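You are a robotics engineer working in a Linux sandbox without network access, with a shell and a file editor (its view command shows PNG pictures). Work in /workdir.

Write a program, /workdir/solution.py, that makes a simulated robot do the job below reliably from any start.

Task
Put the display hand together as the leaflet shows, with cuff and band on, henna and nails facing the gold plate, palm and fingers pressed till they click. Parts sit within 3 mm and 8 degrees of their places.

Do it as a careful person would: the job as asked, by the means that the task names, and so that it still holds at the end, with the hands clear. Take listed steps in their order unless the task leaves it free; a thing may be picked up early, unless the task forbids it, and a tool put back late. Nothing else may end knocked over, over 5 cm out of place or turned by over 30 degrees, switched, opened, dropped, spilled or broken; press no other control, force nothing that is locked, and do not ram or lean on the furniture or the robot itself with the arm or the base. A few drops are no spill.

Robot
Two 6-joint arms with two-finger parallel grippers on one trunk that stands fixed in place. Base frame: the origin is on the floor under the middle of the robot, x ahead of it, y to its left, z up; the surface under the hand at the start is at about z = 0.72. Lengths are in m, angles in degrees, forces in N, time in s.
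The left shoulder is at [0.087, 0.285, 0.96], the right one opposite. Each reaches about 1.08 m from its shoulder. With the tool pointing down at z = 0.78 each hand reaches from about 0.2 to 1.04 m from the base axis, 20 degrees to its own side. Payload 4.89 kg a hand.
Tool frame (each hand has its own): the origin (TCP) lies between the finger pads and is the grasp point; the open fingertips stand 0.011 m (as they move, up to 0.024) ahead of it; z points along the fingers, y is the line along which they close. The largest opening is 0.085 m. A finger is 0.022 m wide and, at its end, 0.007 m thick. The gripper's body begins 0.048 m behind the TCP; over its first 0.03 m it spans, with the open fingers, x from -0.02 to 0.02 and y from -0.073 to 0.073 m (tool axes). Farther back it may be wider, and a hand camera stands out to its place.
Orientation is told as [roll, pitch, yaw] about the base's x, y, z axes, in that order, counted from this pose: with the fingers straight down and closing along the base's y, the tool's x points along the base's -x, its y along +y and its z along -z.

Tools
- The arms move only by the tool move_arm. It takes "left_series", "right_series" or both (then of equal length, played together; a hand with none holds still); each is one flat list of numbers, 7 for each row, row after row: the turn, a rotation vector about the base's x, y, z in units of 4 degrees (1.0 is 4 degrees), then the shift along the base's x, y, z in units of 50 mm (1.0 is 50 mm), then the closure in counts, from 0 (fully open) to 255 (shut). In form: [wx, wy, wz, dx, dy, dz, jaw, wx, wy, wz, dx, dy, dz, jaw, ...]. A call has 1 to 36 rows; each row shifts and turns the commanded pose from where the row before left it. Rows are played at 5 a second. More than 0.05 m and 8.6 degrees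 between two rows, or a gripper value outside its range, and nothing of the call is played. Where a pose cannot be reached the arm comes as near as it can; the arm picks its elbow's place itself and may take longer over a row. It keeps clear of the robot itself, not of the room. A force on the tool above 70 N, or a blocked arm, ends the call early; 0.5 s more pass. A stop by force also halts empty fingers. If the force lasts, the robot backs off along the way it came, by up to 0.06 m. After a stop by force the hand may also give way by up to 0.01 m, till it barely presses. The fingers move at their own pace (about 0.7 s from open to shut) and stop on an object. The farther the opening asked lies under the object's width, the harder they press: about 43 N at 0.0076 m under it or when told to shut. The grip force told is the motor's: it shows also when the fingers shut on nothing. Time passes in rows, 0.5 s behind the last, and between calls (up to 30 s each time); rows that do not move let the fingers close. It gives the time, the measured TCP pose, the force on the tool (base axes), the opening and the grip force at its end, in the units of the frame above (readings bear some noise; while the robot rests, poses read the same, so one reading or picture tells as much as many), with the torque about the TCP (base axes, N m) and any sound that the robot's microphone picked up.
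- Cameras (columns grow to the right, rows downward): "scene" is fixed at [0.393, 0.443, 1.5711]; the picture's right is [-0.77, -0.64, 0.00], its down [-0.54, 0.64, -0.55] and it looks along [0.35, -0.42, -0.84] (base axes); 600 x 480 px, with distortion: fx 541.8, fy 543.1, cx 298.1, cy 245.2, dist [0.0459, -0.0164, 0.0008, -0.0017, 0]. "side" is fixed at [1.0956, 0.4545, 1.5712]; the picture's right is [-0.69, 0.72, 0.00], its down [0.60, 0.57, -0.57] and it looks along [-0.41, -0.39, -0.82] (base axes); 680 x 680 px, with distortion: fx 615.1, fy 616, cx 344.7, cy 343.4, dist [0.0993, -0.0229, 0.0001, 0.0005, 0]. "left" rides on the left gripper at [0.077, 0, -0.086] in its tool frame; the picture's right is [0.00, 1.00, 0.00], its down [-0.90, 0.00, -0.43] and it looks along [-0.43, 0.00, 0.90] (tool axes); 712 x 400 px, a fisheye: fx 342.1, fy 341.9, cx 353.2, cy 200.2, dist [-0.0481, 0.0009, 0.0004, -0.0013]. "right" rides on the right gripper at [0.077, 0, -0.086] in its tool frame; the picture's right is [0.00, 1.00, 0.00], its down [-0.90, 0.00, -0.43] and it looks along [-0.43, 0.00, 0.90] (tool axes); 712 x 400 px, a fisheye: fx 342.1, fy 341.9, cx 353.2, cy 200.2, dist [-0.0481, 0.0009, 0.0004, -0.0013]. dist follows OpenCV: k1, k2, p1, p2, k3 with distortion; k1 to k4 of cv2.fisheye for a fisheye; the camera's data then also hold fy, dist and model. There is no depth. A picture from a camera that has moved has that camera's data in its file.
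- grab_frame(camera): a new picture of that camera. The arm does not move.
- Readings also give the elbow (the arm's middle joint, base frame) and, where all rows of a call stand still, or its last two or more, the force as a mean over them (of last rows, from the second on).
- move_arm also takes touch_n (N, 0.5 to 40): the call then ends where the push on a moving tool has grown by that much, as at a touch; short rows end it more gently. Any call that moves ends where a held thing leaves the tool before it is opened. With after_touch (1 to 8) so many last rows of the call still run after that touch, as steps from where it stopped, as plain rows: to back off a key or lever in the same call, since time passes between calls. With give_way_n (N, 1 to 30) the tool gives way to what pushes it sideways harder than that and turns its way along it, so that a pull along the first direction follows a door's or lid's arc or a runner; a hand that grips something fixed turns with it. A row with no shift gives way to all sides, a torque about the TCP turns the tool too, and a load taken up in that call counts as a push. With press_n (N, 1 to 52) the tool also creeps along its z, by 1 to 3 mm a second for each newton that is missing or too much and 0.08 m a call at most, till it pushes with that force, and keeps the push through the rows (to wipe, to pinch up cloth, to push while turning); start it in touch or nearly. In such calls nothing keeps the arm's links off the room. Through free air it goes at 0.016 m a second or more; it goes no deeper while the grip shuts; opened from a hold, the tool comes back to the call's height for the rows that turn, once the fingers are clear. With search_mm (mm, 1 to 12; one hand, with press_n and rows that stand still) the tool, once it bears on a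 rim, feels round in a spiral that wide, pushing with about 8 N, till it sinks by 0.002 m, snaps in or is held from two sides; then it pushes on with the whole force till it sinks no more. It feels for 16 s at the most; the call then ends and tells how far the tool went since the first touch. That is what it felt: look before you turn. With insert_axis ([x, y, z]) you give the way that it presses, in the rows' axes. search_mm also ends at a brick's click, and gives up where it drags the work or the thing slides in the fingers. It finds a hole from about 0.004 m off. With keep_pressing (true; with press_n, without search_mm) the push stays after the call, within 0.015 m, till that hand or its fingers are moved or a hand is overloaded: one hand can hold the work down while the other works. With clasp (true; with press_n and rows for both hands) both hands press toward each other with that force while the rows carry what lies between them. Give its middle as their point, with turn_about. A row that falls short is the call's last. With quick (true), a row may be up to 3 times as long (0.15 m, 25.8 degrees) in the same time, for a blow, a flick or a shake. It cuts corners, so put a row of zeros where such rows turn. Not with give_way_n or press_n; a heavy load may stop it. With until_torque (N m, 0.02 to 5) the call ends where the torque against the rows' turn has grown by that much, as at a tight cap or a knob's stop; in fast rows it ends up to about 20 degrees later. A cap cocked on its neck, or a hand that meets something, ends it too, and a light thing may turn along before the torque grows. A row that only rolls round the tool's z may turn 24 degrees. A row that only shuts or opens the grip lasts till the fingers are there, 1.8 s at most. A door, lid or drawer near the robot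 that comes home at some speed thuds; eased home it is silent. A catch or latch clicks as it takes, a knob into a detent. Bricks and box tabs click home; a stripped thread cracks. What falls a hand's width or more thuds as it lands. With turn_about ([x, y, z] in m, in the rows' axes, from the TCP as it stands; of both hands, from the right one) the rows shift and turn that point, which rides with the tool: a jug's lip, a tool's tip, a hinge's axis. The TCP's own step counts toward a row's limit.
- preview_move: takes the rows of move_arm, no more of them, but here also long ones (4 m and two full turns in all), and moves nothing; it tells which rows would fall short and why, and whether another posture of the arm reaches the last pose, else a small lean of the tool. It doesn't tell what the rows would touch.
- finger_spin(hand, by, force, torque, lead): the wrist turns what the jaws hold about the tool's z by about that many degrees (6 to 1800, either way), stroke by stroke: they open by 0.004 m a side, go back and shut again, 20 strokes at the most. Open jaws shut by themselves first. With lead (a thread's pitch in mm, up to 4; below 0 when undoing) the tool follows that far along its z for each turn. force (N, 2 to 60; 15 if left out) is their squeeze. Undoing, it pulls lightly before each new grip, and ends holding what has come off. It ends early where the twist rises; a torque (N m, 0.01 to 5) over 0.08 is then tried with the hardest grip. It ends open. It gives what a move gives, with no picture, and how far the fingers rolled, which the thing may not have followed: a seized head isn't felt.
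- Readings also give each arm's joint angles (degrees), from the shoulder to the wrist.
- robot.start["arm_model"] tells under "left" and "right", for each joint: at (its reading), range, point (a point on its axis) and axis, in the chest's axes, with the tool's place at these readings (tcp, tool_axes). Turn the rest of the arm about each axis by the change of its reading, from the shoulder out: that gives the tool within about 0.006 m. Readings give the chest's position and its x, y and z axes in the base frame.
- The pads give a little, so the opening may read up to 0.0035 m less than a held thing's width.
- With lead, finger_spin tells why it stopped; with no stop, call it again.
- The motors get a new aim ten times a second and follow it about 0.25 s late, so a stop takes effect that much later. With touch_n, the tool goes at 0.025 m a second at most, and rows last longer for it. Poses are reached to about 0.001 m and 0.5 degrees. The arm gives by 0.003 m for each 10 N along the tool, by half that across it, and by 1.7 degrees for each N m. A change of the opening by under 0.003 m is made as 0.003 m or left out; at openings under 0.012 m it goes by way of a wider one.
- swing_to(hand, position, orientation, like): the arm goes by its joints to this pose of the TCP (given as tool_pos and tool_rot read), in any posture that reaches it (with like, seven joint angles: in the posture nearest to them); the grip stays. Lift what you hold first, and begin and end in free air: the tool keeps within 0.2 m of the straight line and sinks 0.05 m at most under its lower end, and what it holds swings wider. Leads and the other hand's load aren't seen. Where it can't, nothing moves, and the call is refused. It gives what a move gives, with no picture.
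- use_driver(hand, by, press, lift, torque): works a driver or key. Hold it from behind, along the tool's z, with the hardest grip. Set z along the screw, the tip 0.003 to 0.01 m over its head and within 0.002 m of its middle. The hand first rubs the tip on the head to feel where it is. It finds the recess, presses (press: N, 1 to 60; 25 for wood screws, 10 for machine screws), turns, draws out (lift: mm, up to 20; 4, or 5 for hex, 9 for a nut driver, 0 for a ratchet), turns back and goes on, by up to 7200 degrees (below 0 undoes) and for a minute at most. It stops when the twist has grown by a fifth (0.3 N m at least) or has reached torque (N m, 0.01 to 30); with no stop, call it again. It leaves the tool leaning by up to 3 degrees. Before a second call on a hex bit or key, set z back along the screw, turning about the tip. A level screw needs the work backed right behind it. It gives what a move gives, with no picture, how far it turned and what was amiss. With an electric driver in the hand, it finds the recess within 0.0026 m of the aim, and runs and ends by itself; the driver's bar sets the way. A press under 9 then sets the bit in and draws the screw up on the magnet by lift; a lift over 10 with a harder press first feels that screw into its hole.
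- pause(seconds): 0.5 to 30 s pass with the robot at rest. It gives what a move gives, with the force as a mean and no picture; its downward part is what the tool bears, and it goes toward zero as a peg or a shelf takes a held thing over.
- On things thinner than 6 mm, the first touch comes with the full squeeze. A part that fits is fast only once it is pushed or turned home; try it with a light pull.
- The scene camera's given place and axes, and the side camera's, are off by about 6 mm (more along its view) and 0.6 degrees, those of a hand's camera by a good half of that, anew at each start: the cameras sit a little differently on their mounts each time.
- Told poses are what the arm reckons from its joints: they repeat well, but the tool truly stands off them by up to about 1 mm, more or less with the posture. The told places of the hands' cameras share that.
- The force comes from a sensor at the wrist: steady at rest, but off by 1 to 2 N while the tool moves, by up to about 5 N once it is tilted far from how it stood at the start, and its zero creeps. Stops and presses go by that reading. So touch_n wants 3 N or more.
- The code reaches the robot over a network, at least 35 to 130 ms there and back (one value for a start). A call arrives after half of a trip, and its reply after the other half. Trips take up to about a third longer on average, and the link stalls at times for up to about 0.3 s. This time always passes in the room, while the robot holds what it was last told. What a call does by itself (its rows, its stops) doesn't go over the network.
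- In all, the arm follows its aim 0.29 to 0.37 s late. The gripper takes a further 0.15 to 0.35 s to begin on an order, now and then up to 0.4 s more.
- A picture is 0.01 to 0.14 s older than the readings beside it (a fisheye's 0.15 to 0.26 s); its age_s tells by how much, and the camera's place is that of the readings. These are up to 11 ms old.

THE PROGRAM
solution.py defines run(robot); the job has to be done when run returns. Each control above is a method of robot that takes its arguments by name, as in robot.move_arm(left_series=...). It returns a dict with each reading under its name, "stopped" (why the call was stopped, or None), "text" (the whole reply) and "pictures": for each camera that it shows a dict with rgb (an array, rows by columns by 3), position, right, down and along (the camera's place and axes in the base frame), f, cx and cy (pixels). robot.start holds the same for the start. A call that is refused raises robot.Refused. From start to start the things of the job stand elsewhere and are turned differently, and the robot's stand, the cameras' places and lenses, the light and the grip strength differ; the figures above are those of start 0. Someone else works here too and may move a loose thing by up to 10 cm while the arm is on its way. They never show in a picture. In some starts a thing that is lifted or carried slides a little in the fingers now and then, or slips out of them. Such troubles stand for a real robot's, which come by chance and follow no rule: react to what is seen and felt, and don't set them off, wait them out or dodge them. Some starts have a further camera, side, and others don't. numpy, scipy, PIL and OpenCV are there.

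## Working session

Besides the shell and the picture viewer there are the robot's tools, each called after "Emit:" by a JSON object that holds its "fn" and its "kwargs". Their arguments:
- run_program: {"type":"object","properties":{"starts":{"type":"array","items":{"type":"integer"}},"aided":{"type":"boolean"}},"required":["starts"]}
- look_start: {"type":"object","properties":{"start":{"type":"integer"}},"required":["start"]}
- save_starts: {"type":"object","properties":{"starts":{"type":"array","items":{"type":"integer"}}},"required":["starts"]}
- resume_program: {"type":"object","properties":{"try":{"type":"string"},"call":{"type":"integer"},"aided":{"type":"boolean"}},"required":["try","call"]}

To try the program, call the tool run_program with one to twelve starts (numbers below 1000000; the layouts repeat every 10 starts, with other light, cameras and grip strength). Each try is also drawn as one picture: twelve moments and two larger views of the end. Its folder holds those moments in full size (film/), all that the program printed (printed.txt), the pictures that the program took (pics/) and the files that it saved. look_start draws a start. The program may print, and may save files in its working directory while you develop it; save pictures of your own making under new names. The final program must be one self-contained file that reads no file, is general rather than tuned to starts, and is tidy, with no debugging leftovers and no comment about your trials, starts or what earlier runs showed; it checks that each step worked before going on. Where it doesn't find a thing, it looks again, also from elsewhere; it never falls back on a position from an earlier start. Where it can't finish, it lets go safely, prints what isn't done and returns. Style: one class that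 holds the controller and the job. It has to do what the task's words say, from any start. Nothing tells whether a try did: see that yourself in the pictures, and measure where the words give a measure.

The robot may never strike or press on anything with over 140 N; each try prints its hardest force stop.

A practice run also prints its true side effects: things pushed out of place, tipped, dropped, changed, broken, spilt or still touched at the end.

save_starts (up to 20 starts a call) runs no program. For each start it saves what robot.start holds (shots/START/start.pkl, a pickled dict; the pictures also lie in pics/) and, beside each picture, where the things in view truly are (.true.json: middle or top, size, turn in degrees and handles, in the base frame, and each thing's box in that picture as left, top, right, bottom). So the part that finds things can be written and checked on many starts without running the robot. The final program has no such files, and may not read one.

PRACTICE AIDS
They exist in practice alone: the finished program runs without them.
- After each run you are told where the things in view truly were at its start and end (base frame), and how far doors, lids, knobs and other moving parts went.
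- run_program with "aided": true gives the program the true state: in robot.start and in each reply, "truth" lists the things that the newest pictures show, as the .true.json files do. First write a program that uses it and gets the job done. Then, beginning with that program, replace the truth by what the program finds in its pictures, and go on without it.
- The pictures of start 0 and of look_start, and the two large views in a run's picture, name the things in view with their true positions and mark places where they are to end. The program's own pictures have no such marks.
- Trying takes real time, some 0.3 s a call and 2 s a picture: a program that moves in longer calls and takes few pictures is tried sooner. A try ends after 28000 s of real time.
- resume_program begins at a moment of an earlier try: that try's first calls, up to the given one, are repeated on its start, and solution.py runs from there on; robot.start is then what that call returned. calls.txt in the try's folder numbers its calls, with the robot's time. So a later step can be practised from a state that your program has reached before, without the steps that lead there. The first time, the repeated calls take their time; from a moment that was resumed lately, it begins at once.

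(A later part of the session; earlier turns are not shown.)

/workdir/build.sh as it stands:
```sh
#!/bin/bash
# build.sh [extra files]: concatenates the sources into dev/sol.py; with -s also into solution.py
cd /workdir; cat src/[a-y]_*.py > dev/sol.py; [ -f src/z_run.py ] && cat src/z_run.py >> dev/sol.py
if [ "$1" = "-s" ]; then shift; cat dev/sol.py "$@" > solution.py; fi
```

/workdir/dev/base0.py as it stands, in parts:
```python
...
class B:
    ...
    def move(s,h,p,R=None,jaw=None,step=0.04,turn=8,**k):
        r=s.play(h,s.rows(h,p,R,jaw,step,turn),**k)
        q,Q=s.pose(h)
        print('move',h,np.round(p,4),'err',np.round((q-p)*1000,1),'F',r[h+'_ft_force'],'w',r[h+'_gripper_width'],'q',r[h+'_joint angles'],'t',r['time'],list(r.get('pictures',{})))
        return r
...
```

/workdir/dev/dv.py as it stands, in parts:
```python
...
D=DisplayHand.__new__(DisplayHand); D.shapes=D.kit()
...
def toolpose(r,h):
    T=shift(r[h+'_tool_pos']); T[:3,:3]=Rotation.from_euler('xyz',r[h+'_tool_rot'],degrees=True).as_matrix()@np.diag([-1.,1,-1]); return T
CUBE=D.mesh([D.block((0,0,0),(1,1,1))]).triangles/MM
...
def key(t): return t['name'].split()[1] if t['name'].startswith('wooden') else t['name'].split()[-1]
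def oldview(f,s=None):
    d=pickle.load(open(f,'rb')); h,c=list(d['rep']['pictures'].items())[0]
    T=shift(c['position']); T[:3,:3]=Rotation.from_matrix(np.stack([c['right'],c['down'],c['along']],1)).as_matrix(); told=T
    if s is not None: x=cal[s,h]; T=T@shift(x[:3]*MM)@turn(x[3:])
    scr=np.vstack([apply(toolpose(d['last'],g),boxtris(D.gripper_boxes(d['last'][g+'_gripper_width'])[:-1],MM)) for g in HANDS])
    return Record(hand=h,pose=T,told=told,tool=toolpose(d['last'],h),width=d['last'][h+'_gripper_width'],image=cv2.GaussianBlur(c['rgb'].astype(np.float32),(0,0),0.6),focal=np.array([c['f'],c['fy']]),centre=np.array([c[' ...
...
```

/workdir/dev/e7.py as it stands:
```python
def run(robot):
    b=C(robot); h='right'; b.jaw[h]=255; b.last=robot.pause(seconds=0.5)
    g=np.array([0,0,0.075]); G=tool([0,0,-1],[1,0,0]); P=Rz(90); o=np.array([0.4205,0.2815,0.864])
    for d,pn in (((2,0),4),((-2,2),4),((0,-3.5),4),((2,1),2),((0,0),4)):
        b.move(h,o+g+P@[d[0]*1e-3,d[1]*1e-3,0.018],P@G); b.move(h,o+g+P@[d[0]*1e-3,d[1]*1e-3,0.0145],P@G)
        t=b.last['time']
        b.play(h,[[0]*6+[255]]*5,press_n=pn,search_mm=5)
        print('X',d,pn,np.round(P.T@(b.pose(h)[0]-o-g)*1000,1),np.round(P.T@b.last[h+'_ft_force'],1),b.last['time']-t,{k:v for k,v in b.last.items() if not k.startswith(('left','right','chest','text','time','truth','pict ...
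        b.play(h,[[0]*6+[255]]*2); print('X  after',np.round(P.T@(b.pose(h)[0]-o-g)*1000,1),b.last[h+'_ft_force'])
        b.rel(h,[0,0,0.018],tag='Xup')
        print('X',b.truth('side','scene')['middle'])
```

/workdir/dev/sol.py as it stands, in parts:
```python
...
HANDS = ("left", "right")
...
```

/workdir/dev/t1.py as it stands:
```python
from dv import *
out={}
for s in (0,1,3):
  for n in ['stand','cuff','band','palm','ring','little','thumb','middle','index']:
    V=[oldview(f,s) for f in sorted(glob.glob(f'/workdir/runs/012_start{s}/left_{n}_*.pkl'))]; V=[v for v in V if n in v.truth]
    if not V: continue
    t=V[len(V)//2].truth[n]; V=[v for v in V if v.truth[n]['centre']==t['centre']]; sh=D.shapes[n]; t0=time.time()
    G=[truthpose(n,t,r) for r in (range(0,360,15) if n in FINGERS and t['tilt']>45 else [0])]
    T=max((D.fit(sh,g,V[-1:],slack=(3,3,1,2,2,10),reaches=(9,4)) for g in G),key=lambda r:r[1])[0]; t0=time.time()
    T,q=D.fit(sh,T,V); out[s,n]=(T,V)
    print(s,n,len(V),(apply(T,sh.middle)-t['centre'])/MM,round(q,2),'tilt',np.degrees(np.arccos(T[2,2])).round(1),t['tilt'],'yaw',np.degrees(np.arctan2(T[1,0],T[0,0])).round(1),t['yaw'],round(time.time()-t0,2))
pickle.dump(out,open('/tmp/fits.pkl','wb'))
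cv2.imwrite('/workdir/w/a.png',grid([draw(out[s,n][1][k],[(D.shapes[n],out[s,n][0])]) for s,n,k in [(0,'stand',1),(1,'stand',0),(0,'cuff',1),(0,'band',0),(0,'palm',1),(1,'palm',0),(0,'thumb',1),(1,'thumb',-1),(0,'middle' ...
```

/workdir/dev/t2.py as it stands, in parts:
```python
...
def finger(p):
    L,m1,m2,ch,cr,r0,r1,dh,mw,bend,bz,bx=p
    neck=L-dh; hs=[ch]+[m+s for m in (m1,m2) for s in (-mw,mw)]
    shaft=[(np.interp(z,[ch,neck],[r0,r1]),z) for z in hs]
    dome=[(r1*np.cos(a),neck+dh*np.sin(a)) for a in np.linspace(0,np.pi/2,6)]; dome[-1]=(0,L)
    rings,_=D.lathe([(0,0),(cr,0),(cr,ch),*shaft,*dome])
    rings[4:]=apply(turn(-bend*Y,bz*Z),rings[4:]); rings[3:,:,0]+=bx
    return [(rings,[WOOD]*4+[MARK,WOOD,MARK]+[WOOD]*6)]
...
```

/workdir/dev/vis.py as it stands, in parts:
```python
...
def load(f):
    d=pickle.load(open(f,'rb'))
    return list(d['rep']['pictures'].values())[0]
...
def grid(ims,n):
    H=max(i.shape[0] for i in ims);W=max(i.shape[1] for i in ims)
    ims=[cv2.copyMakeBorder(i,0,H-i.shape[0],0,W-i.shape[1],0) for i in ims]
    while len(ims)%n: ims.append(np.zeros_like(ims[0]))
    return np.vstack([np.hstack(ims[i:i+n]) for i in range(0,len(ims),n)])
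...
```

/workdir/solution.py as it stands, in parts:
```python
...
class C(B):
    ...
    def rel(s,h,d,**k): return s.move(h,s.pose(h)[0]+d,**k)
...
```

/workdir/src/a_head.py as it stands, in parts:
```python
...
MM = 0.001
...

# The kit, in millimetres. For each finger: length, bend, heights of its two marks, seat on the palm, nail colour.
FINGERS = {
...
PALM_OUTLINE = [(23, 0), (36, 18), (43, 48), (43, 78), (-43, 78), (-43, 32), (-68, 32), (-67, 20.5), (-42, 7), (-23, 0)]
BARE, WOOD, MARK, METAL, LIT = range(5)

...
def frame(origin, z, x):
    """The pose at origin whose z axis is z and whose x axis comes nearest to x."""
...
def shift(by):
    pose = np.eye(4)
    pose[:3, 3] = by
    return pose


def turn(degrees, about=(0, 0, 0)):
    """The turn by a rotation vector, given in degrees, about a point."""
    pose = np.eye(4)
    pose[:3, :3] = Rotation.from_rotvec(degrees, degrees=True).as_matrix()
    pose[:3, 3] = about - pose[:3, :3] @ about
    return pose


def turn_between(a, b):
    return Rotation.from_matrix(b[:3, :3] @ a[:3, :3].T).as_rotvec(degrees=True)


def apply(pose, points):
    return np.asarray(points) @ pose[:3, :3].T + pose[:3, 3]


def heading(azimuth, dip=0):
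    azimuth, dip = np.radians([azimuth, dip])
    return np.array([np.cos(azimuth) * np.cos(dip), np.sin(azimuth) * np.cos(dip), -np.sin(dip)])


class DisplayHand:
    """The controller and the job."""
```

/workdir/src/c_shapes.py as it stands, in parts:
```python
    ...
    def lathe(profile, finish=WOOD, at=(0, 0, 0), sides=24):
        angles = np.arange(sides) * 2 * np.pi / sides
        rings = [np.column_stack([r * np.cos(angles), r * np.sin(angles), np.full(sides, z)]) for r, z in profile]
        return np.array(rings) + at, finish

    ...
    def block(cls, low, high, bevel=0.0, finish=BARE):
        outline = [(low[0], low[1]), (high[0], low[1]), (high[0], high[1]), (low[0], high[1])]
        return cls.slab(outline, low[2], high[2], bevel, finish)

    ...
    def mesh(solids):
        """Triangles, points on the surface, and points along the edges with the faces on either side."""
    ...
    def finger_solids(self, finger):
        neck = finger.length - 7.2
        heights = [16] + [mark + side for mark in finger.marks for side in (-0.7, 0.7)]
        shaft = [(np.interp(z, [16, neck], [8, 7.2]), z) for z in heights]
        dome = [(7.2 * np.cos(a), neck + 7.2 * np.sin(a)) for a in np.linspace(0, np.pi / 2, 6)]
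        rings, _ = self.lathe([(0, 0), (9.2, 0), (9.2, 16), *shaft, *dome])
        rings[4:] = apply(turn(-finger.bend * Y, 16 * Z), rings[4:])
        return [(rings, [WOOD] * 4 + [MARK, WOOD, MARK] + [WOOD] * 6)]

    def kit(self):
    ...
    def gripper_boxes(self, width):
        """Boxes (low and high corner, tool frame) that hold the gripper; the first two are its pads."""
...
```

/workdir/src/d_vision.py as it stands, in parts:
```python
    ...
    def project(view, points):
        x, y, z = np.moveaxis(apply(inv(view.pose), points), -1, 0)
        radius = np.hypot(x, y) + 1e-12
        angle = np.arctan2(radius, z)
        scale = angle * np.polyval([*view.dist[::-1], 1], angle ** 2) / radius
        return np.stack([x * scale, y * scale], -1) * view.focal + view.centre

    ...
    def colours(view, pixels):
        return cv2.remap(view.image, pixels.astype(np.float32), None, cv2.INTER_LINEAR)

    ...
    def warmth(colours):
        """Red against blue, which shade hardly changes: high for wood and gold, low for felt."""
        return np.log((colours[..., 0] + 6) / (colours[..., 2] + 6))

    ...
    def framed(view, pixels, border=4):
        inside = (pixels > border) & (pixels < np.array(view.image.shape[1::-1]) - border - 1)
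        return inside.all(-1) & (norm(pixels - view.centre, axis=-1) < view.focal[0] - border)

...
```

View /workdir/w/a.png

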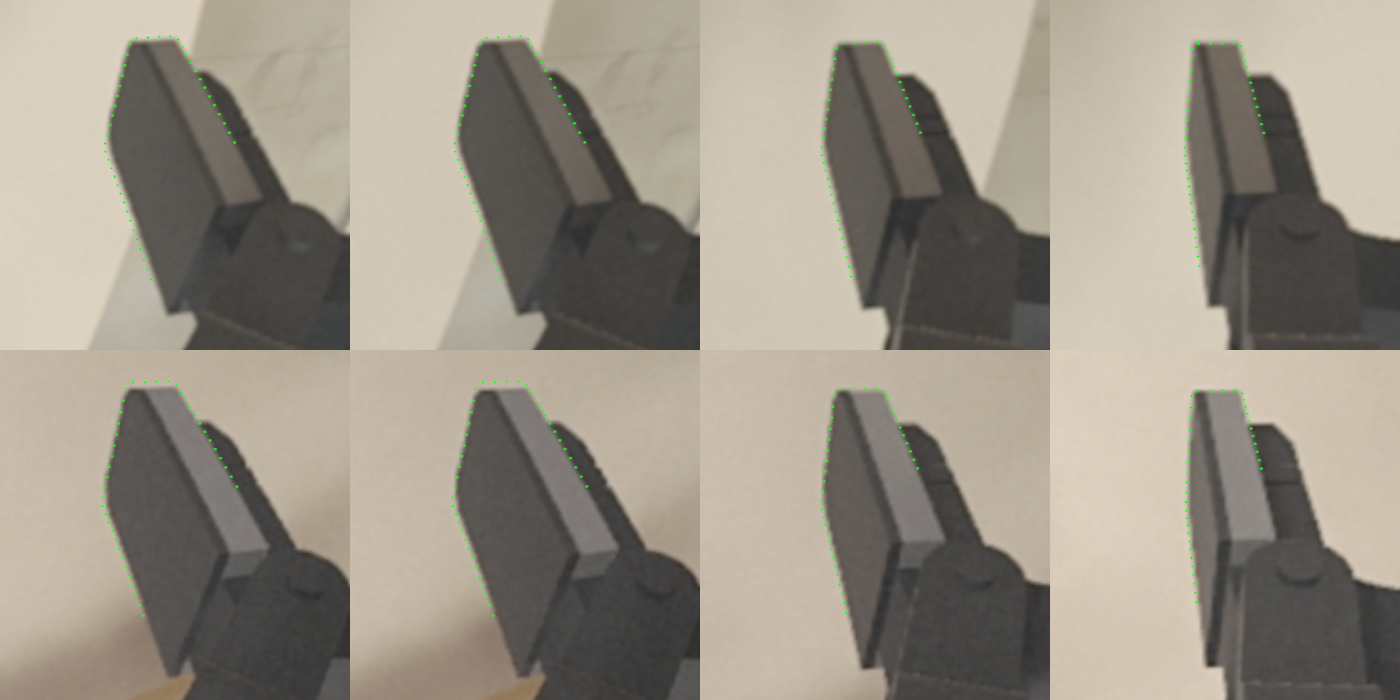

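```bash
cd /workdir/dev; cat > t4.py <<'E'
from dv import *
st=pickle.load(open('/workdir/shots/0/start.pkl','rb'))
print({h:[(j['range']) for j in st['arm_model'][h]['joints']] if 'joints' in st['arm_model'][h] else st['arm_model'][h] for h in HANDS})
ims=[]
for s in list(range(11))+list(range(12,20)):
    st=pickle.load(open(f'/workdir/shots/{s}/start.pkl','rb')); o=[]
    tr={}
    for f in glob.glob(f'/workdir/shots/{s}/pics/*.true.json'): tr.update({key(t):t for t in json.load(open(f))['things']})
    for h in HANDS:
        c=st['pictures'][h]; T=shift(c['position']); T[:3,:3]=np.stack([c['right'],c['down'],c['along']],1)
        v=Record(pose=T,image=cv2.GaussianBlur(c['rgb'].astype(np.float32),(0,0),.8),focal=np.array([c['f'],c['fy']]),centre=np.array([c['cx'],c['cy']]),dist=np.array(c['dist']))
        def w(P): 
            px=D.project(v,np.array(P)); ok=D.framed(v,px); cc=D.colours(v,px[None])[0][ok]; return np.percentile(D.warmth(cc),[10,50,90]) if ok.any() else None
        tb=[(x,y,.72) for x in np.arange(.5,1.,.02) for y in np.arange(.25,.42,.02)]; fe=[(x,y,.727) for x in np.arange(.5,1.1,.02) for y in np.arange(-.1,.14,.02)]
        o.append(f"{np.array(st[h+'_tool_pos'])} tab {w(tb)} felt {w(fe)[1]:.2f} palm {w([np.array(tr['palm']['centre'])+[0,0,.012]])[1]:.2f}")
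        if s in(1,3,5,7,9,13) and h=='left': ims.append(cv2.applyColorMap(np.clip((D.warmth(v.image)+.6)*150,0,255).astype(np.uint8),cv2.COLORMAP_TURBO))
    print(s,*o)
cv2.imwrite('/workdir/w/a.png',grid(ims[:2]+[cv2.applyColorMap(np.clip((D.warmth(oldview(f'/workdir/runs/012_start{s}/{n}.pkl').image)+.6)*150,0,255).astype(np.uint8),cv2.COLORMAP_TURBO) for s,n in[(0,'left_index_4'),(3,'left_stand_4')]],2))
E
python t4.py
```

```text
{'left': {'at': [-11.17, 13.73, 0.0, 92.8, 106.53, 90.01, -11.21], 'range': [[-170.0, 170.0], [-95.0, 112.0], [0.0, 0.0], [2.0, 164.0], [-66.0, 273.0], [-170.0, 170.0], [-175.0, 175.0]], 'point': [[0.06, 0.42, 0.0], [0.0867, 0.2846, 0.0], [0.0867, 0.2846, 0.0], [0.1603, 0.4327, 0.4129], [0.529, 0.5054, 0.3013], [0.5536, 0.3808, 0.3013], [0.6517, 0.4002, 0.2013]], 'axis': [[0.0, 0.0, -1.0], [-0.1937, 0.9811, 0.0], [0.0, 0.0, 0.0], [-0.1937, 0.9811, 0.0], [0.1937, -0.9811, 0.0], [0.9811, 0.1937, -0.0001], [0.0001, -0.0001, 1.0]], 'slides': [False, False, False, False, False, False, False], 'tcp': [0.6517, 0.4002, 0.0593], 'tool_axes': [[-1.0, 0.0008, 0.0001], [0.0008, 1.0, 0.0001], [-0.0001, 0.0001, -1.0]]}, 'right': {'at': [7.91, 15.18, 0.0, 83.7, 98.86, 89.99, 7.91], 'range': [[-170.0, 170.0], [-95.0, 112.0], [0.0, 0.0], [2.0, 164.0], [-66.0, 273.0], [-170.0, 170.0], [-175.0, 175.0]], 'point': [[0.06, -0.42, 0.0], [0.041, -0.2833, 0.0], [0.041, -0.2833, 0.0], [0.1693, -0.3977, 0.4102], [0.5529, -0.3444, 0.3496], [0.5354, -0.2187, 0.3496], [0.6344, -0.2049, 0.2496]], 'axis': [[0.0, 0.0, 1.0], [-0.1376, 0.9905, 0.0], [0.0, 0.0, 0.0], [-0.1376, 0.9905, 0.0], [0.1376, -0.9905, 0.0], [-0.9905, -0.1376, 0.0004], [-0.0004, 0.0001, -1.0]], 'slides': [False, False, False, False, False, False, False], 'tcp': [0.6344, -0.2049, 0.1075], 'tool_axes': [[-1.0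, 0.0, 0.0004], [0.0, 1.0, 0.0001], [-0.0004, 0.0001, -1.0]]}}
0 [0.65 0.4  1.02] tab [0.21 0.22 0.27] felt -0.36 palm 0.59 [ 0.63 -0.2   1.07] tab [0.24 0.25 0.32] felt -0.35 palm 0.63
1 [0.62 0.36 1.08] tab [0.23 0.25 0.28] felt -0.31 palm 0.54 [ 0.59 -0.23  1.05] tab [0.24 0.26 0.28] felt -0.32 palm 0.56
2 [0.56 0.26 1.01] tab [0.27 0.28 0.32] felt -0.25 palm 0.61 [ 0.65 -0.29  0.99] tab [0.31 0.32 0.34] felt -0.24 palm 0.62
3 [0.65 0.39 1.05] tab [0.35 0.36 0.41] felt -0.21 palm 0.72 [ 0.54 -0.13  1.06] tab [0.34 0.37 0.42] felt -0.22 palm 0.68
4 [0.63 0.29 1.03] tab [0.37 0.38 0.42] felt -0.17 palm 0.28 [ 0.54 -0.14  1.01] tab [0.38 0.39 0.43] felt -0.18 palm 0.69
5 [0.51 0.32 1.  ] tab [0.29 0.3  0.34] felt -0.18 palm 0.30 [ 0.62 -0.17  1.01] tab [0.33 0.34 0.39] felt -0.23 palm 0.58
6 [0.63 0.25 1.06] tab [0.34 0.35 0.36] felt -0.23 palm 0.19 [ 0.54 -0.14  1.08] tab [0.39 0.41 0.43] felt -0.18 palm 0.71
7 [0.6  0.3  1.05] tab [0.37 0.38 0.4 ] felt -0.19 palm 0.76 [ 0.67 -0.29  1.08] tab [0.44 0.45 0.48] felt -0.11 palm 0.76
8 [0.52 0.32 1.04] tab [0.31 0.32 0.33] felt -0.24 palm 0.11 [ 0.52 -0.22  1.05] tab [0.3  0.31 0.34] felt -0.27 palm 0.63
9 [0.64 0.3  0.99] tab [0.32 0.33 0.38] felt -0.22 palm 0.10 [ 0.61 -0.2   1.04] tab [0.3  0.31 0.36] felt -0.26 palm 0.60
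10 [0.57 0.27 1.08] tab [0.33 0.34 0.37] felt -0.18 palm 0.69 [ 0.67 -0.3   1.07] tab [0.31 0.31 0.33] felt -0.25 palm 0.64
12 [0.55 0.35 0.98] tab [0.29 0.3  0.34] felt -0.20 palm 0.68 [ 0.57 -0.22  0.99] tab [0.32 0.33 0.41] felt -0.26 palm 0.68
13 [0.56 0.34 1.  ] tab [0.31 0.33 0.37] felt -0.20 palm 0.19 [ 0.59 -0.2   1.07] tab [0.28 0.3  0.36] felt -0.25 palm 0.56
14 [0.52 0.21 1.02] tab [0.22 0.23 0.28] felt -0.22 palm 0.54 [ 0.61 -0.26  1.07] tab [0.2  0.21 0.25] felt -0.28 palm 0.22
15 [0.64 0.31 1.06] tab [0.3  0.32 0.35] felt -0.25 palm 0.35 [ 0.6  -0.19  1.07] tab [0.28 0.3  0.33] felt -0.30 palm 0.57Traceback (most recent call last):
  File "/workdir/dev/t4.py", line 15, in <module>
    o.append(f"{np.array(st[h+'_tool_pos'])} tab {w(tb)} felt {w(fe)[1]:.2f} palm {w([np.array(tr['palm']['centre'])+[0,0,.012]])[1]:.2f}")
                                                                                   ~~~~~~~~~~~~~~~~~~~~~~~~~~~~~~~~~~~~~~~~~~~~~~^^^
TypeError: 'NoneType' object is not subscriptable
```

View /workdir/w/a.png

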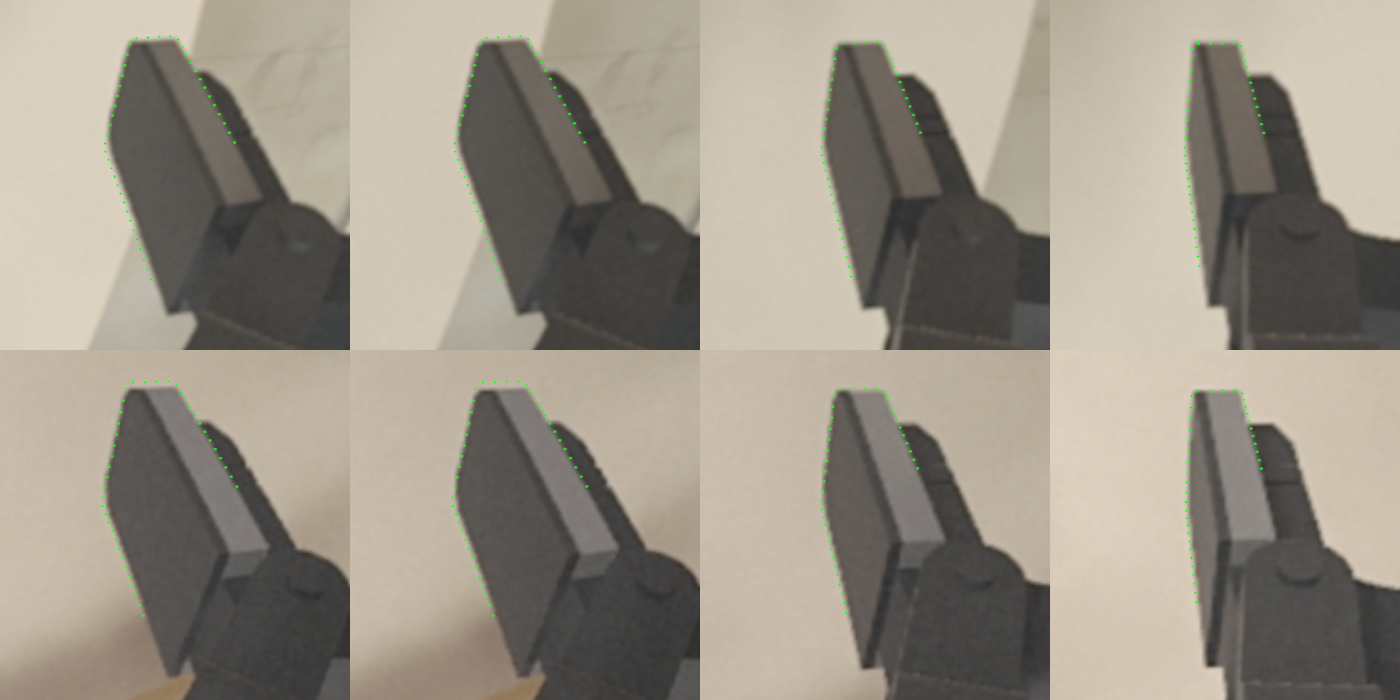

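```bash
cd /workdir; python - <<'E'
import re
s=open('src/a_head.py').read()
a=s.index('# The kit, in'); b=s.index('BARE, WOOD')
s=s[:a]+'''# The robot: the left arm's foot (the right arm is its mirror image), and the opening for some closure counts.
ARM_FOOT = np.array([0.06, 0.42, 0.96])
MIRROR = {"left": np.eye(4), "right": np.diag([1.0, -1, 1, 1])}
OPENINGS, CLOSURES = (0, 0.0089, 0.0185, 0.0318, 0.0522, 0.0725, 0.0851), (255, 230, 200, 160, 100, 40, 0)
WIDE = 0.085

# The kit, in millimetres. For each finger: length, bend (degrees), seat on the palm (x, z) and the nail's colour.
FINGERS = {
    "thumb": Record(length=59, bend=20, seat=(-56, 30), nail=(235, 95, 35)),
    "index": Record(length=73, bend=0, seat=(-31.5, 78), nail=(185, 25, 35)),
    "middle": Record(length=82, bend=0, seat=(-10.5, 78), nail=(20, 140, 130)),
    "ring": Record(length=76, bend=0, seat=(10.5, 78), nail=(110, 35, 140)),
    "little": Record(length=61, bend=0, seat=(31.5, 78), nail=(230, 110, 170)),
}
PALM_OUTLINE = [(23, 0), (36, 18), (43, 46), (43, 78), (-43, 78), (-43, 30), (-67.5, 30), (-65.8, 19), (-42, 7), (-23, 0)]
'''+s[b:]
open('src/a_head.py','w').write(s)
s=open('src/c_shapes.py').read()
a=s.index('        neck = finger'); b=s.index('        rings[4:] =')
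s=s[:a]+'''        neck = finger.length - 8.4
        heights = [16 + (finger.length - 16) * share for share in (0, 0.36, 0.396, 0.615, 0.651)]
        shaft = [(np.interp(z, [16, neck], [8.05, 6.9]), z) for z in heights]
        dome = [(6.9 * np.cos(a), neck + 7.6 * np.sin(a)) for a in np.linspace(0, np.pi / 2, 6)]
        rings, _ = self.lathe([(0, 0.4), (9.2, 0.4), (9.2, 16), *shaft, *dome])
'''+s[b:]
open('src/c_shapes.py','w').write(s)
E
cat > src/b_init.py <<'E'
    def __init__(self, robot):
        self.robot = robot
        self.reading = robot.start
        self.shapes = self.kit()
        self.cube = self.mesh([self.block((0, 0, 0), (1, 1, 1))]).triangles / MM
        self.closure = dict.fromkeys(HANDS, 0.0)
        self.held = dict.fromkeys(HANDS)
        self.mounts = {hand: inv(self.tool(hand)) @ self.told_camera(robot.start["pictures"][hand]) for hand in HANDS}
        self.corrections = {hand: np.eye(4) for hand in HANDS}
        self.gains = {hand: np.ones(3, np.float32) for hand in HANDS}
        self.table = 0.72
        self.poses = {}
        self.clutter = np.zeros((0, 4))
        self.clicked = False

E
cat > src/e_motion.py <<'E'
    # ---- The arms: kinematics, room to move, paths ----

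    def tool(self, hand):
        pose = shift(self.reading[hand + "_tool_pos"])
        pose[:3, :3] = Rotation.from_euler("xyz", self.reading[hand + "_tool_rot"], degrees=True).as_matrix() * [-1, 1, -1]
        return pose

    def width(self, hand):
        return float(np.clip(self.reading[hand + "_gripper_width"], 0, WIDE))

    def force(self, hand):
        return np.array(self.reading[hand + "_ft_force"], float)

    @staticmethod
    def other(hand):
        return HANDS[hand == "left"]

    @staticmethod
    def posture(hand, pose):
        """The wrist's three angles and the links (start, end, radius) with the elbow up; None where out of reach."""
        pose = MIRROR[hand] @ pose @ MIRROR[hand]
        across, _, ahead, place = pose[:3].T
        flange = place - 0.242 * ahead - ARM_FOOT
        if norm(flange[:2]) < 0.2:
            return None
        swing = np.degrees(np.arctan2(flange[1], flange[0]) + np.arcsin(0.134 / norm(flange[:2])))
        out, side = heading(swing), heading(swing + 90)
        dip = np.degrees(np.arctan2(-ahead @ out, -ahead[2]))
        axis = heading(swing, dip)
        wrist = flange - 0.1 * axis + 0.134 * side
        fold = (wrist @ wrist - 0.425 ** 2 - 0.392 ** 2) / (2 * 0.425 * 0.392)
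        if not -0.9 < fold < 0.99:
            return None
        elbow = np.arccos(fold)
        lift = np.degrees(np.arctan2(wrist @ out, wrist[2]) - np.arctan2(0.392 * np.sin(elbow), 0.425 + 0.392 * fold))
        yaw = np.degrees(np.arccos(np.clip(-ahead @ side, -1, 1)))
        roll = np.degrees(np.arctan2(across @ np.cross(ahead, axis), -across @ axis))
        if abs(roll) > 168 or not 15 < yaw < 165 or not -60 < lift + np.degrees(elbow) - dip < 265:
            return None
        bend = 0.425 * heading(swing, lift - 90)
        links = [(-0.138 * side, bend - 0.138 * side, 0.065), (bend - 0.15 * side, bend, 0.065),
                 (bend - 0.007 * side, wrist - 0.007 * side, 0.048), (wrist + 0.015 * side, wrist - 0.134 * side, 0.048),
                 (flange - 0.125 * axis, flange, 0.048), (flange - 0.025 * ahead, flange + 0.05 * ahead, 0.045)]
        ends = apply(MIRROR[hand], np.array([link[:2] for link in links]) + ARM_FOOT)
        return Record(wrist=np.array([dip, yaw, roll]), ends=ends, radii=np.array([link[2] for link in links]))

    @staticmethod
    def pose_from_wrist(hand, place, wrist):
        """The tool's pose at a place with the wrist at these angles."""
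        place = apply(MIRROR[hand], place)
        dip, (yaw, roll) = wrist[0], np.radians(wrist[1:])
        x, y, _ = place - ARM_FOOT
        swing = np.degrees(np.arctan2(y, x) + np.arcsin(np.clip((0.134 + 0.242 * np.cos(yaw)) / np.hypot(x, y), -1, 1)))
        axis = heading(swing, dip)
        ahead = heading(swing, dip + 90) * np.sin(yaw) - heading(swing + 90) * np.cos(yaw)
        return MIRROR[hand] @ frame(place, ahead, np.cross(ahead, axis) * np.sin(roll) - axis * np.cos(roll)) @ MIRROR[hand]

    @staticmethod
    def balls(points, radius=0.0):
        points = np.reshape(points, (-1, 3))
        return np.column_stack([points, np.broadcast_to(radius, len(points))])

    def link_balls(self, posture, count=6):
        ends = posture.ends[:count]
        return self.balls(np.linspace(ends[:, 0], ends[:, 1], 12, axis=1), np.repeat(posture.radii[:count], 12))

    def arm_balls(self, hand, pose, width):
        """An arm and its gripper as balls (x, y, z, radius)."""
        boxes = self.gripper_boxes(width)
        grid = np.array(list(product((0, 0.5, 1), (0, 0.5, 1), (0, 0.33, 0.67, 1))))
        gripper = self.balls(apply(pose, boxes[:, :1] + grid * np.diff(boxes, axis=1)))
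        posture = self.posture(hand, pose)
        return np.vstack([gripper, self.link_balls(posture)]) if posture else gripper

    def things(self, but=()):
        """All that stands on the table, as balls."""
        return np.vstack([self.clutter] + [self.balls(apply(pose, self.shapes[name].skin))
                                           for name, pose in self.poses.items() if name not in but])

    def obstacles(self, hand, but=()):
        other = self.other(hand)
        balls = [self.things(but), self.arm_balls(other, self.tool(other), self.width(other))]
        load = self.held[other]
        if load and load.name not in but:
            balls.append(self.balls(apply(self.tool(other) @ load.pose, self.shapes[load.name].skin)))
        return np.vstack(balls)

    @staticmethod
    def box_gap(pose, boxes, balls, limit=0.05):
        """The least gap between boxes, given in a frame at pose, and balls; no more than limit."""
        points = apply(inv(pose), balls[:, :3])
        reach = limit + balls[:, 3:]
        near = ((points > boxes[:, 0].min(0) - reach) & (points < boxes[:, 1].max(0) + reach)).all(1)
        outside = np.maximum(boxes[:, :1] - points[near], points[near] - boxes[:, 1:])
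        gaps = norm(np.maximum(outside, 0), axis=2) + np.minimum(outside.max(2), 0) - balls[near, 3]
        return gaps.min(initial=limit)

    @staticmethod
    def lowest(pose, boxes):
        return pose[2, 3] + (boxes * pose[2, :3]).min(1).sum(1).min()

    def room(self, hand, pose, width, balls, load=None, floor=-np.inf):
        """The least gap that the arm, its gripper and its load leave at a pose; the links count as 15 mm thicker."""
        posture = self.posture(hand, pose)
        if not posture:
            return -1.0
        bodies = [(pose, self.gripper_boxes(width))]
        if load:
            bodies.append((pose @ load.pose, np.array([[self.shapes[load.name].low, self.shapes[load.name].high]])))
        around = np.vstack([balls, self.link_balls(posture, 3)])
        gaps = [min(self.box_gap(*body, around), self.lowest(*body) - floor) for body in bodies]
        for (start, end), radius in zip(posture.ends, posture.radii + 0.015):
            bottom = min(start[2], end[2]) - radius
            high = balls[balls[:, 2] + balls[:, 3] > bottom - 0.05]
            share = np.clip((high[:, :3] - start) @ (end - start) / np.sum((end - start) ** 2), 0, 1)
            gap = norm(high[:, :3] - start - share[:, None] * (end - start), axis=1) - high[:, 3] - radius
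            gaps.append(gap.min(initial=bottom - self.table))
        return min(gaps)

    def sweep(self, hand, stations):
        """Poses, a row apart, through stations (place and wrist angles)."""
        poses = []
        for start, end in zip(stations, stations[1:]):
            count = int(norm(end[:3] - start[:3]) / 0.03 + norm(end[3:] - start[3:]) / 8) + 1
            poses += [self.pose_from_wrist(hand, *np.split(station, 2)) for station in np.linspace(start, end, count + 1)[1:]]
        return poses

    def routes(self, hand, goal, height):
        """Paths to the goal that touch nothing: straight, over the top, then by random detours."""
        here, width, load, balls = self.tool(hand), self.width(hand), self.held[hand], self.obstacles(hand)
        _, lift, _, elbow, bow, yaw, roll = self.reading[hand + "_joint angles"]
        start = np.array([*here[:3, 3], lift + elbow - bow, yaw, roll])
        end = np.array([*goal[:3, 3], *self.posture(hand, goal).wrist])
        ends = [(pose, self.room(hand, pose, width, balls, load, self.table + height)) for pose in (here, goal)]

        def free(pose):
            need = min(0.015, *(gap - 0.002 + 0.1 * norm(pose[:3, 3] - at[:3, 3]) for at, gap in ends))
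            return self.room(hand, pose, width, balls, load, self.table + height) > need

        rises = [np.array([0, 0, rise, 0, 0, 0]) for rise in (0.04, 0.1, 0.18)]
        detours = [[]] + [[start + a * rise, end + b * rise] for rise in rises for a, b in ((1, 1), (1, 0), (0, 1))]
        scatter = np.random.default_rng(0).normal(size=(150, 2, 6)) * [0.1, 0.1, 0.06, 25, 20, 25] + rises[1]
        detours += list(np.linspace(start, end, 4)[1:3] + scatter * np.linspace(0.4, 1.4, 150)[:, None, None])
        for detour in detours:
            poses = self.sweep(hand, [start, *detour, end])
            if all(free(pose) for first in (2, 0, 1, 3) for pose in poses[first::4]):
                yield poses

    def rows(self, hand, poses, step=0.04):
        rows, last = [], self.tool(hand)
        for pose in poses:
            spin, way = turn_between(last, pose), pose[:3, 3] - last[:3, 3]
            count = int(max(norm(spin) / 8, norm(way) / step)) + 1
            rows += [[*spin / count / 4, *way / count / 0.05, self.closure[hand]]] * count
            last = pose
        return rows

E
./build.sh; cat > dev/x1.py <<'E'
def run(robot):
    d=DisplayHand(robot)
    def play(h,rows):
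        for i in range(0,len(rows),36): d.reading=robot.move_arm(**{h+'_series':np.ravel(rows[i:i+36]).tolist()})
    def go(h,T):
        r=next(d.routes(h,T,0.09)); play(h,d.rows(h,r)); print('go',len(r),(d.tool(h)-T)[:3,3].round(4),d.reading['stopped'])
    def prev(h,T,**k): return robot.preview_move(**{h+'_series':np.ravel(d.rows(h,[T],**k)).tolist()})
    go('right',frame([.4,-.1,1.08],-Z,-X))
    print(prev('left',shift([.05,0,0])@d.tool('left')))
    print(prev('left',shift([.55,0,0])@d.tool('left')))
    # finger hand-over geometry: left at the collar, right at the tip
    for az,el in((-90,45),(-120,30),(-170,30)):
        a=heading(az,-el); H=frame([.56,.1,.9],a,heading(az,90-el))
        L=H@frame([-.016,0,.009],X,-Z)
        if not d.posture('left',L): print('noik'); continue
        go('right',frame([.35,-.2,1.08],-Z,-X)); d.closure['left']=200; go('left',L); d.closure['right']=160
        for roll in (0,90,180,270):
            G=H@turn(roll*Z)@frame([0,0,.056],-Z,X); P=G@shift(-.1*Z)
            if not d.posture('right',G) or not d.posture('right',P): continue
            go('right',P); r=prev('right',G@shift(.04*Z),step=.01)
            print(az,el,roll,round(d.room('right',G,.032,d.obstacles('right')),4),r['text'][:330])
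E
./build.sh -s dev/x1.py
```

```text
(no output)
```

Emit:
{"fn": "run_program", "kwargs": {"starts": [0], "aided": true}}

```text
start 0: the program crashed; ended at 0 s after 0 calls; force stops 0; side effects: none; picture: runs/013_start0/film.png
truly, at the start (base frame, m): wrist stand middle [0.783, 0.119, 0.766], turned -176.0 degrees; jewelled cuff middle [0.918, 0.098, 0.735], turned -157.0 degrees; wedding band middle [1.041, 0.09, 0.741], turned 179.0 degrees; wooden palm middle [0.848, -0.078, 0.739], turned -10.0 degrees; wooden thumb middle [0.557, -0.072, 0.736], turned 34.0 degrees; wooden index finger middle [0.485, 0.195, 0.728], turned 99.0 degrees; wooden middle finger middle [0.612, 0.096, 0.768], turned 99.0 degrees; wooden ring finger middle [0.715, 0.0, 0.735], turned 73.0 degrees; wooden little finger middle [0.687, -0.045, 0.735], turned 22.0 degrees; display hand leaflet middle [0.808, -0.237, 0.853], turned -179.0 degrees; blue felt board middle [0.79, 0.024, 0.731], turned 179.0 degrees; teal pile middle [0.321, -0.088, 0.77], turned 0.0 degrees
truly, at the end (base frame, m): wrist stand middle [0.783, 0.119, 0.766], turned -176.0 degrees; jewelled cuff middle [0.918, 0.098, 0.735], turned -157.0 degrees; wedding band middle [1.041, 0.09, 0.741], turned 179.0 degrees; wooden palm middle [0.848, -0.078, 0.739], turned -10.0 degrees; wooden thumb middle [0.557, -0.072, 0.736], turned 34.0 degrees; wooden index finger middle [0.485, 0.195, 0.728], turned 99.0 degrees; wooden middle finger middle [0.612, 0.096, 0.768], turned 99.0 degrees; wooden ring finger middle [0.715, 0.0, 0.735], turned 73.0 degrees; wooden little finger middle [0.687, -0.045, 0.735], turned 22.0 degrees; display hand leaflet middle [0.808, -0.237, 0.853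], turned -179.0 degrees; blue felt board middle [0.79, 0.024, 0.731], turned 179.0 degrees; teal pile middle [0.321, -0.088, 0.77], turned 0.0 degrees
Traceback (most recent call last):
  File "solution.py", line 474, in run
    d=DisplayHand(robot)
  File "solution.py", line 89, in __init__
    self.mounts = {hand: inv(self.tool(hand)) @ self.told_camera(robot.start["pictures"][hand]) for hand in HANDS}
                                                ^^^^^^^^^^^^^^^^
AttributeError: 'DisplayHand' object has no attribute 'told_camera'
```

```bash
cd /workdir; cat > src/g_look.py <<'E'
    # ---- Looking ----

    @staticmethod
    def told_camera(picture):
        return frame(picture["position"], picture["along"], picture["right"])

E
cat > dev/lint.py <<'E'
import ast,sys,builtins,symtable
src=open(sys.argv[1]).read(); t=ast.parse(src)
defs={n.name:n for n in ast.walk(t) if isinstance(n,ast.FunctionDef)}
at=[n for n in ast.walk(t) if isinstance(n,ast.Attribute) and isinstance(n.value,ast.Name) and n.value.id in('self','cls')]
st={n.attr for n in at if isinstance(n.ctx,ast.Store)}
bad={n.attr for n in at}-set(defs)-st
top=symtable.symtable(src,'x','exec'); G={s.get_name() for s in top.get_symbols() if s.is_assigned() or s.is_imported()}|set(dir(builtins)); used=set()
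def walk(tb):
    for s in tb.get_symbols():
        if s.is_global() and s.is_referenced():
            used.add(s.get_name())
            if s.get_name() not in G: bad.add(s.get_name())
    for c in tb.get_children(): walk(c)
walk(top)
if bad: print('UNDEFINED',bad)
if len(sys.argv)>2:
    names={n.attr for n in ast.walk(t) if isinstance(n,ast.Attribute) and isinstance(n.ctx,ast.Load)}|{n.id for n in ast.walk(t) if isinstance(n,ast.Name) and isinstance(n.ctx,ast.Load)}
    print('unused',(set(defs)|st|(G-set(dir(builtins))))-names); print('long',[i+1 for i,l in enumerate(src.split('\n')) if len(l)>120])
E
echo 'python dev/lint.py dev/sol.py' >> build.sh; ./build.sh -s dev/x1.py
```

```text
(no output)
```

Emit:
{"fn": "run_program", "kwargs": {"starts": [0], "aided": true}}

```text
start 0: the program ran to its end; ended at 81 s after 34 calls; force stops 0; side effects: none; picture: runs/014_start0/film.png
truly, at the start (base frame, m): wrist stand middle [0.783, 0.119, 0.766], turned -176.0 degrees; jewelled cuff middle [0.918, 0.098, 0.735], turned -157.0 degrees; wedding band middle [1.041, 0.09, 0.741], turned 179.0 degrees; wooden palm middle [0.848, -0.078, 0.739], turned -10.0 degrees; wooden thumb middle [0.557, -0.072, 0.736], turned 34.0 degrees; wooden index finger middle [0.485, 0.195, 0.728], turned 99.0 degrees; wooden middle finger middle [0.612, 0.096, 0.768], turned 99.0 degrees; wooden ring finger middle [0.715, 0.0, 0.735], turned 73.0 degrees; wooden little finger middle [0.687, -0.045, 0.735], turned 22.0 degrees; display hand leaflet middle [0.808, -0.237, 0.853], turned -179.0 degrees; blue felt board middle [0.79, 0.024, 0.731], turned 179.0 degrees; teal pile middle [0.321, -0.088, 0.77], turned 0.0 degrees
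truly, at the end (base frame, m): wrist stand middle [0.783, 0.119, 0.766], turned -176.0 degrees; jewelled cuff middle [0.918, 0.098, 0.735], turned -157.0 degrees; wedding band middle [1.041, 0.09, 0.741], turned 179.0 degrees; wooden palm middle [0.848, -0.078, 0.739], turned -10.0 degrees; wooden thumb middle [0.557, -0.072, 0.736], turned 34.0 degrees; wooden index finger middle [0.485, 0.195, 0.728], turned 99.0 degrees; wooden middle finger middle [0.612, 0.096, 0.768], turned 99.0 degrees; wooden ring finger middle [0.715, 0.0, 0.735], turned 73.0 degrees; wooden little finger middle [0.687, -0.045, 0.735], turned 22.0 degrees; teal pile middle [0.321, -0.088, 0.77], turned 0.0 degrees; folded baby t-shirt middle [0.323, -0.081, 0.75], turned 1.0 degrees; blue felt board middle [0.79, 0.024, 0.731], turned 179.0 degrees; folded baby t-shirt middle [0.321, -0.085, 0.73], turned -1.0 degrees; display hand leaflet middle [0.808, -0.237, 0.853], turned -179.0 degrees
.737, 0.745]}, {'name': 'wooden palm', 'centre': [0.848, -0.078, 0.739], 'size': [0.111, 0.024, 0.09], 'yaw': -10.0, 'tilt': 90, 'foot_top_z': [0.727, 0.751]}, {'name': 'wooden thumb', 'centre': [0.557, -0.072, 0.736], 'size': [0.029, 0.019, 0.058], 'yaw': 34.0, 'tilt': 89, 'foot_top_z': [0.722, 0.749]}, {'name': 'wooden index finger', 'centre': [0.485, 0.195, 0.728], 'size': [0.019, 0.019, 0.073], 'yaw': 99.0, 'tilt': 92, 'foot_top_z': [0.714, 0.742]}, {'name': 'wooden middle finger', 'centre': [0.612, 0.096, 0.768], 'size': [0.019, 0.019, 0.082], 'yaw': 99.0, 'tilt': 0, 'foot_top_z': [0.727, 0.809]}, {'name': 'wooden ring finger', 'centre': [0.715, 0.0, 0.735], 'size': [0.019, 0.019, 0.076], 'yaw': 73.0, 'tilt': 92, 'foot_top_z': [0.721, 0.749]}, {'name': 'wooden little finger', 'centre': [0.687, -0.045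, 0.735], 'size': [0.019, 0.019, 0.061], 'yaw': 22.0, 'tilt': 93, 'foot_top_z': [0.721, 0.749]}, {'name': 'teal pile', 'centre': [0.321, -0.088, 0.77], 'size': [0.163, 0.178, 0.02], 'yaw': 0.0, 'tilt': 0, 'foot_top_z': [0.76, 0.78]}, {'name': 'folded baby t-shirt', 'centre': [0.323, -0.081, 0.75], 'size': [0.163, 0.178, 0.02], 'yaw': 1.0, 'tilt': 0, 'foot_top_z': [0.738, 0.762]}, {'name': 'folded baby t-shirt', 'centre': [0.321, -0.085, 0.73], 'size': [0.163, 0.178, 0.02], 'yaw': -1.0, 'tilt': 0, 'foot_top_z': [0.718, 0.742]}], 'pictures': {}}
go 6 [ 0.0006 -0.0008  0.    ] None
go 23 [-0.0004  0.0008  0.0002] None
go 23 [-0.0005  0.0013  0.0014] None
-90 45 0 0.0131 every row is in reach
go 12 [ 0.0001 -0.0003  0.0002] None
-90 45 90 0.0088 every row is in reach
go 34 [-0.0004 -0.0007  0.0003] None
-90 45 180 0.0131 every row is in reach
go 12 [-0.0003  0.0002 -0.0001] None
-90 45 270 0.0088 every row is in reach
go 16 [ 0.0001 -0.0005  0.0009] None
go 5 [-0.0002  0.0004  0.0001] None
go 18 [-0.0007  0.0003  0.0003] None
-120 30 0 0.013 every row is in reach
go 12 [0.0008 0.0005 0.0004] None
-120 30 90 0.0081 every row is in reach
go 34 [ 0.0008  0.0002 -0.0001] None
-120 30 180 0.013 every row is in reach
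go 12 [0.     0.0007 0.0002] None
-120 30 270 0.0082 every row is in reach
go 19 [-0.0003 -0.0012  0.0014] None
go 7 [-0.0006 -0.0001  0.    ] None
go 19 [-0.0003 -0.0002 -0.0002] None
-170 30 0 0.0124 every row is in reach
go 12 [ 0.0005  0.0002 -0.0001] None
-170 30 90 0.0074 every row is in reach
go 12 [ 0.0005 -0.0001 -0.0001] None
-170 30 180 0.0124 every row is in reach
go 42 [ 0.0003 -0.      0.0013] None
-170 30 270 0.0074 every row is in reach
```

```bash
cd /workdir; head -3 runs/014_start0/printed.txt | sed "s/'truth'.*//" | cut -c1-900
```

```text
go 11 [-0.0003  0.0002 -0.0009] None
{'stopped': None, 'text': 'every row is in reach', 'every row is in reach': '', 
{'stopped': None, 'text': 'left hand would fall short: row 8, 9, 10, 11, 12, 13, 14 (row 8: joint 3 at its end (1 is at the shoulder); short by 0.036 m and 0.0 degrees; no clear posture reaches the last pose from here)', 'left hand would fall short': 'row 8, 9, 10, 11, 12, 13, 14 (row 8: joint 3 at its end (1 is at the shoulder); short by 0.036 m and 0.0 degrees; no clear posture reaches the last pose from here)', 
```

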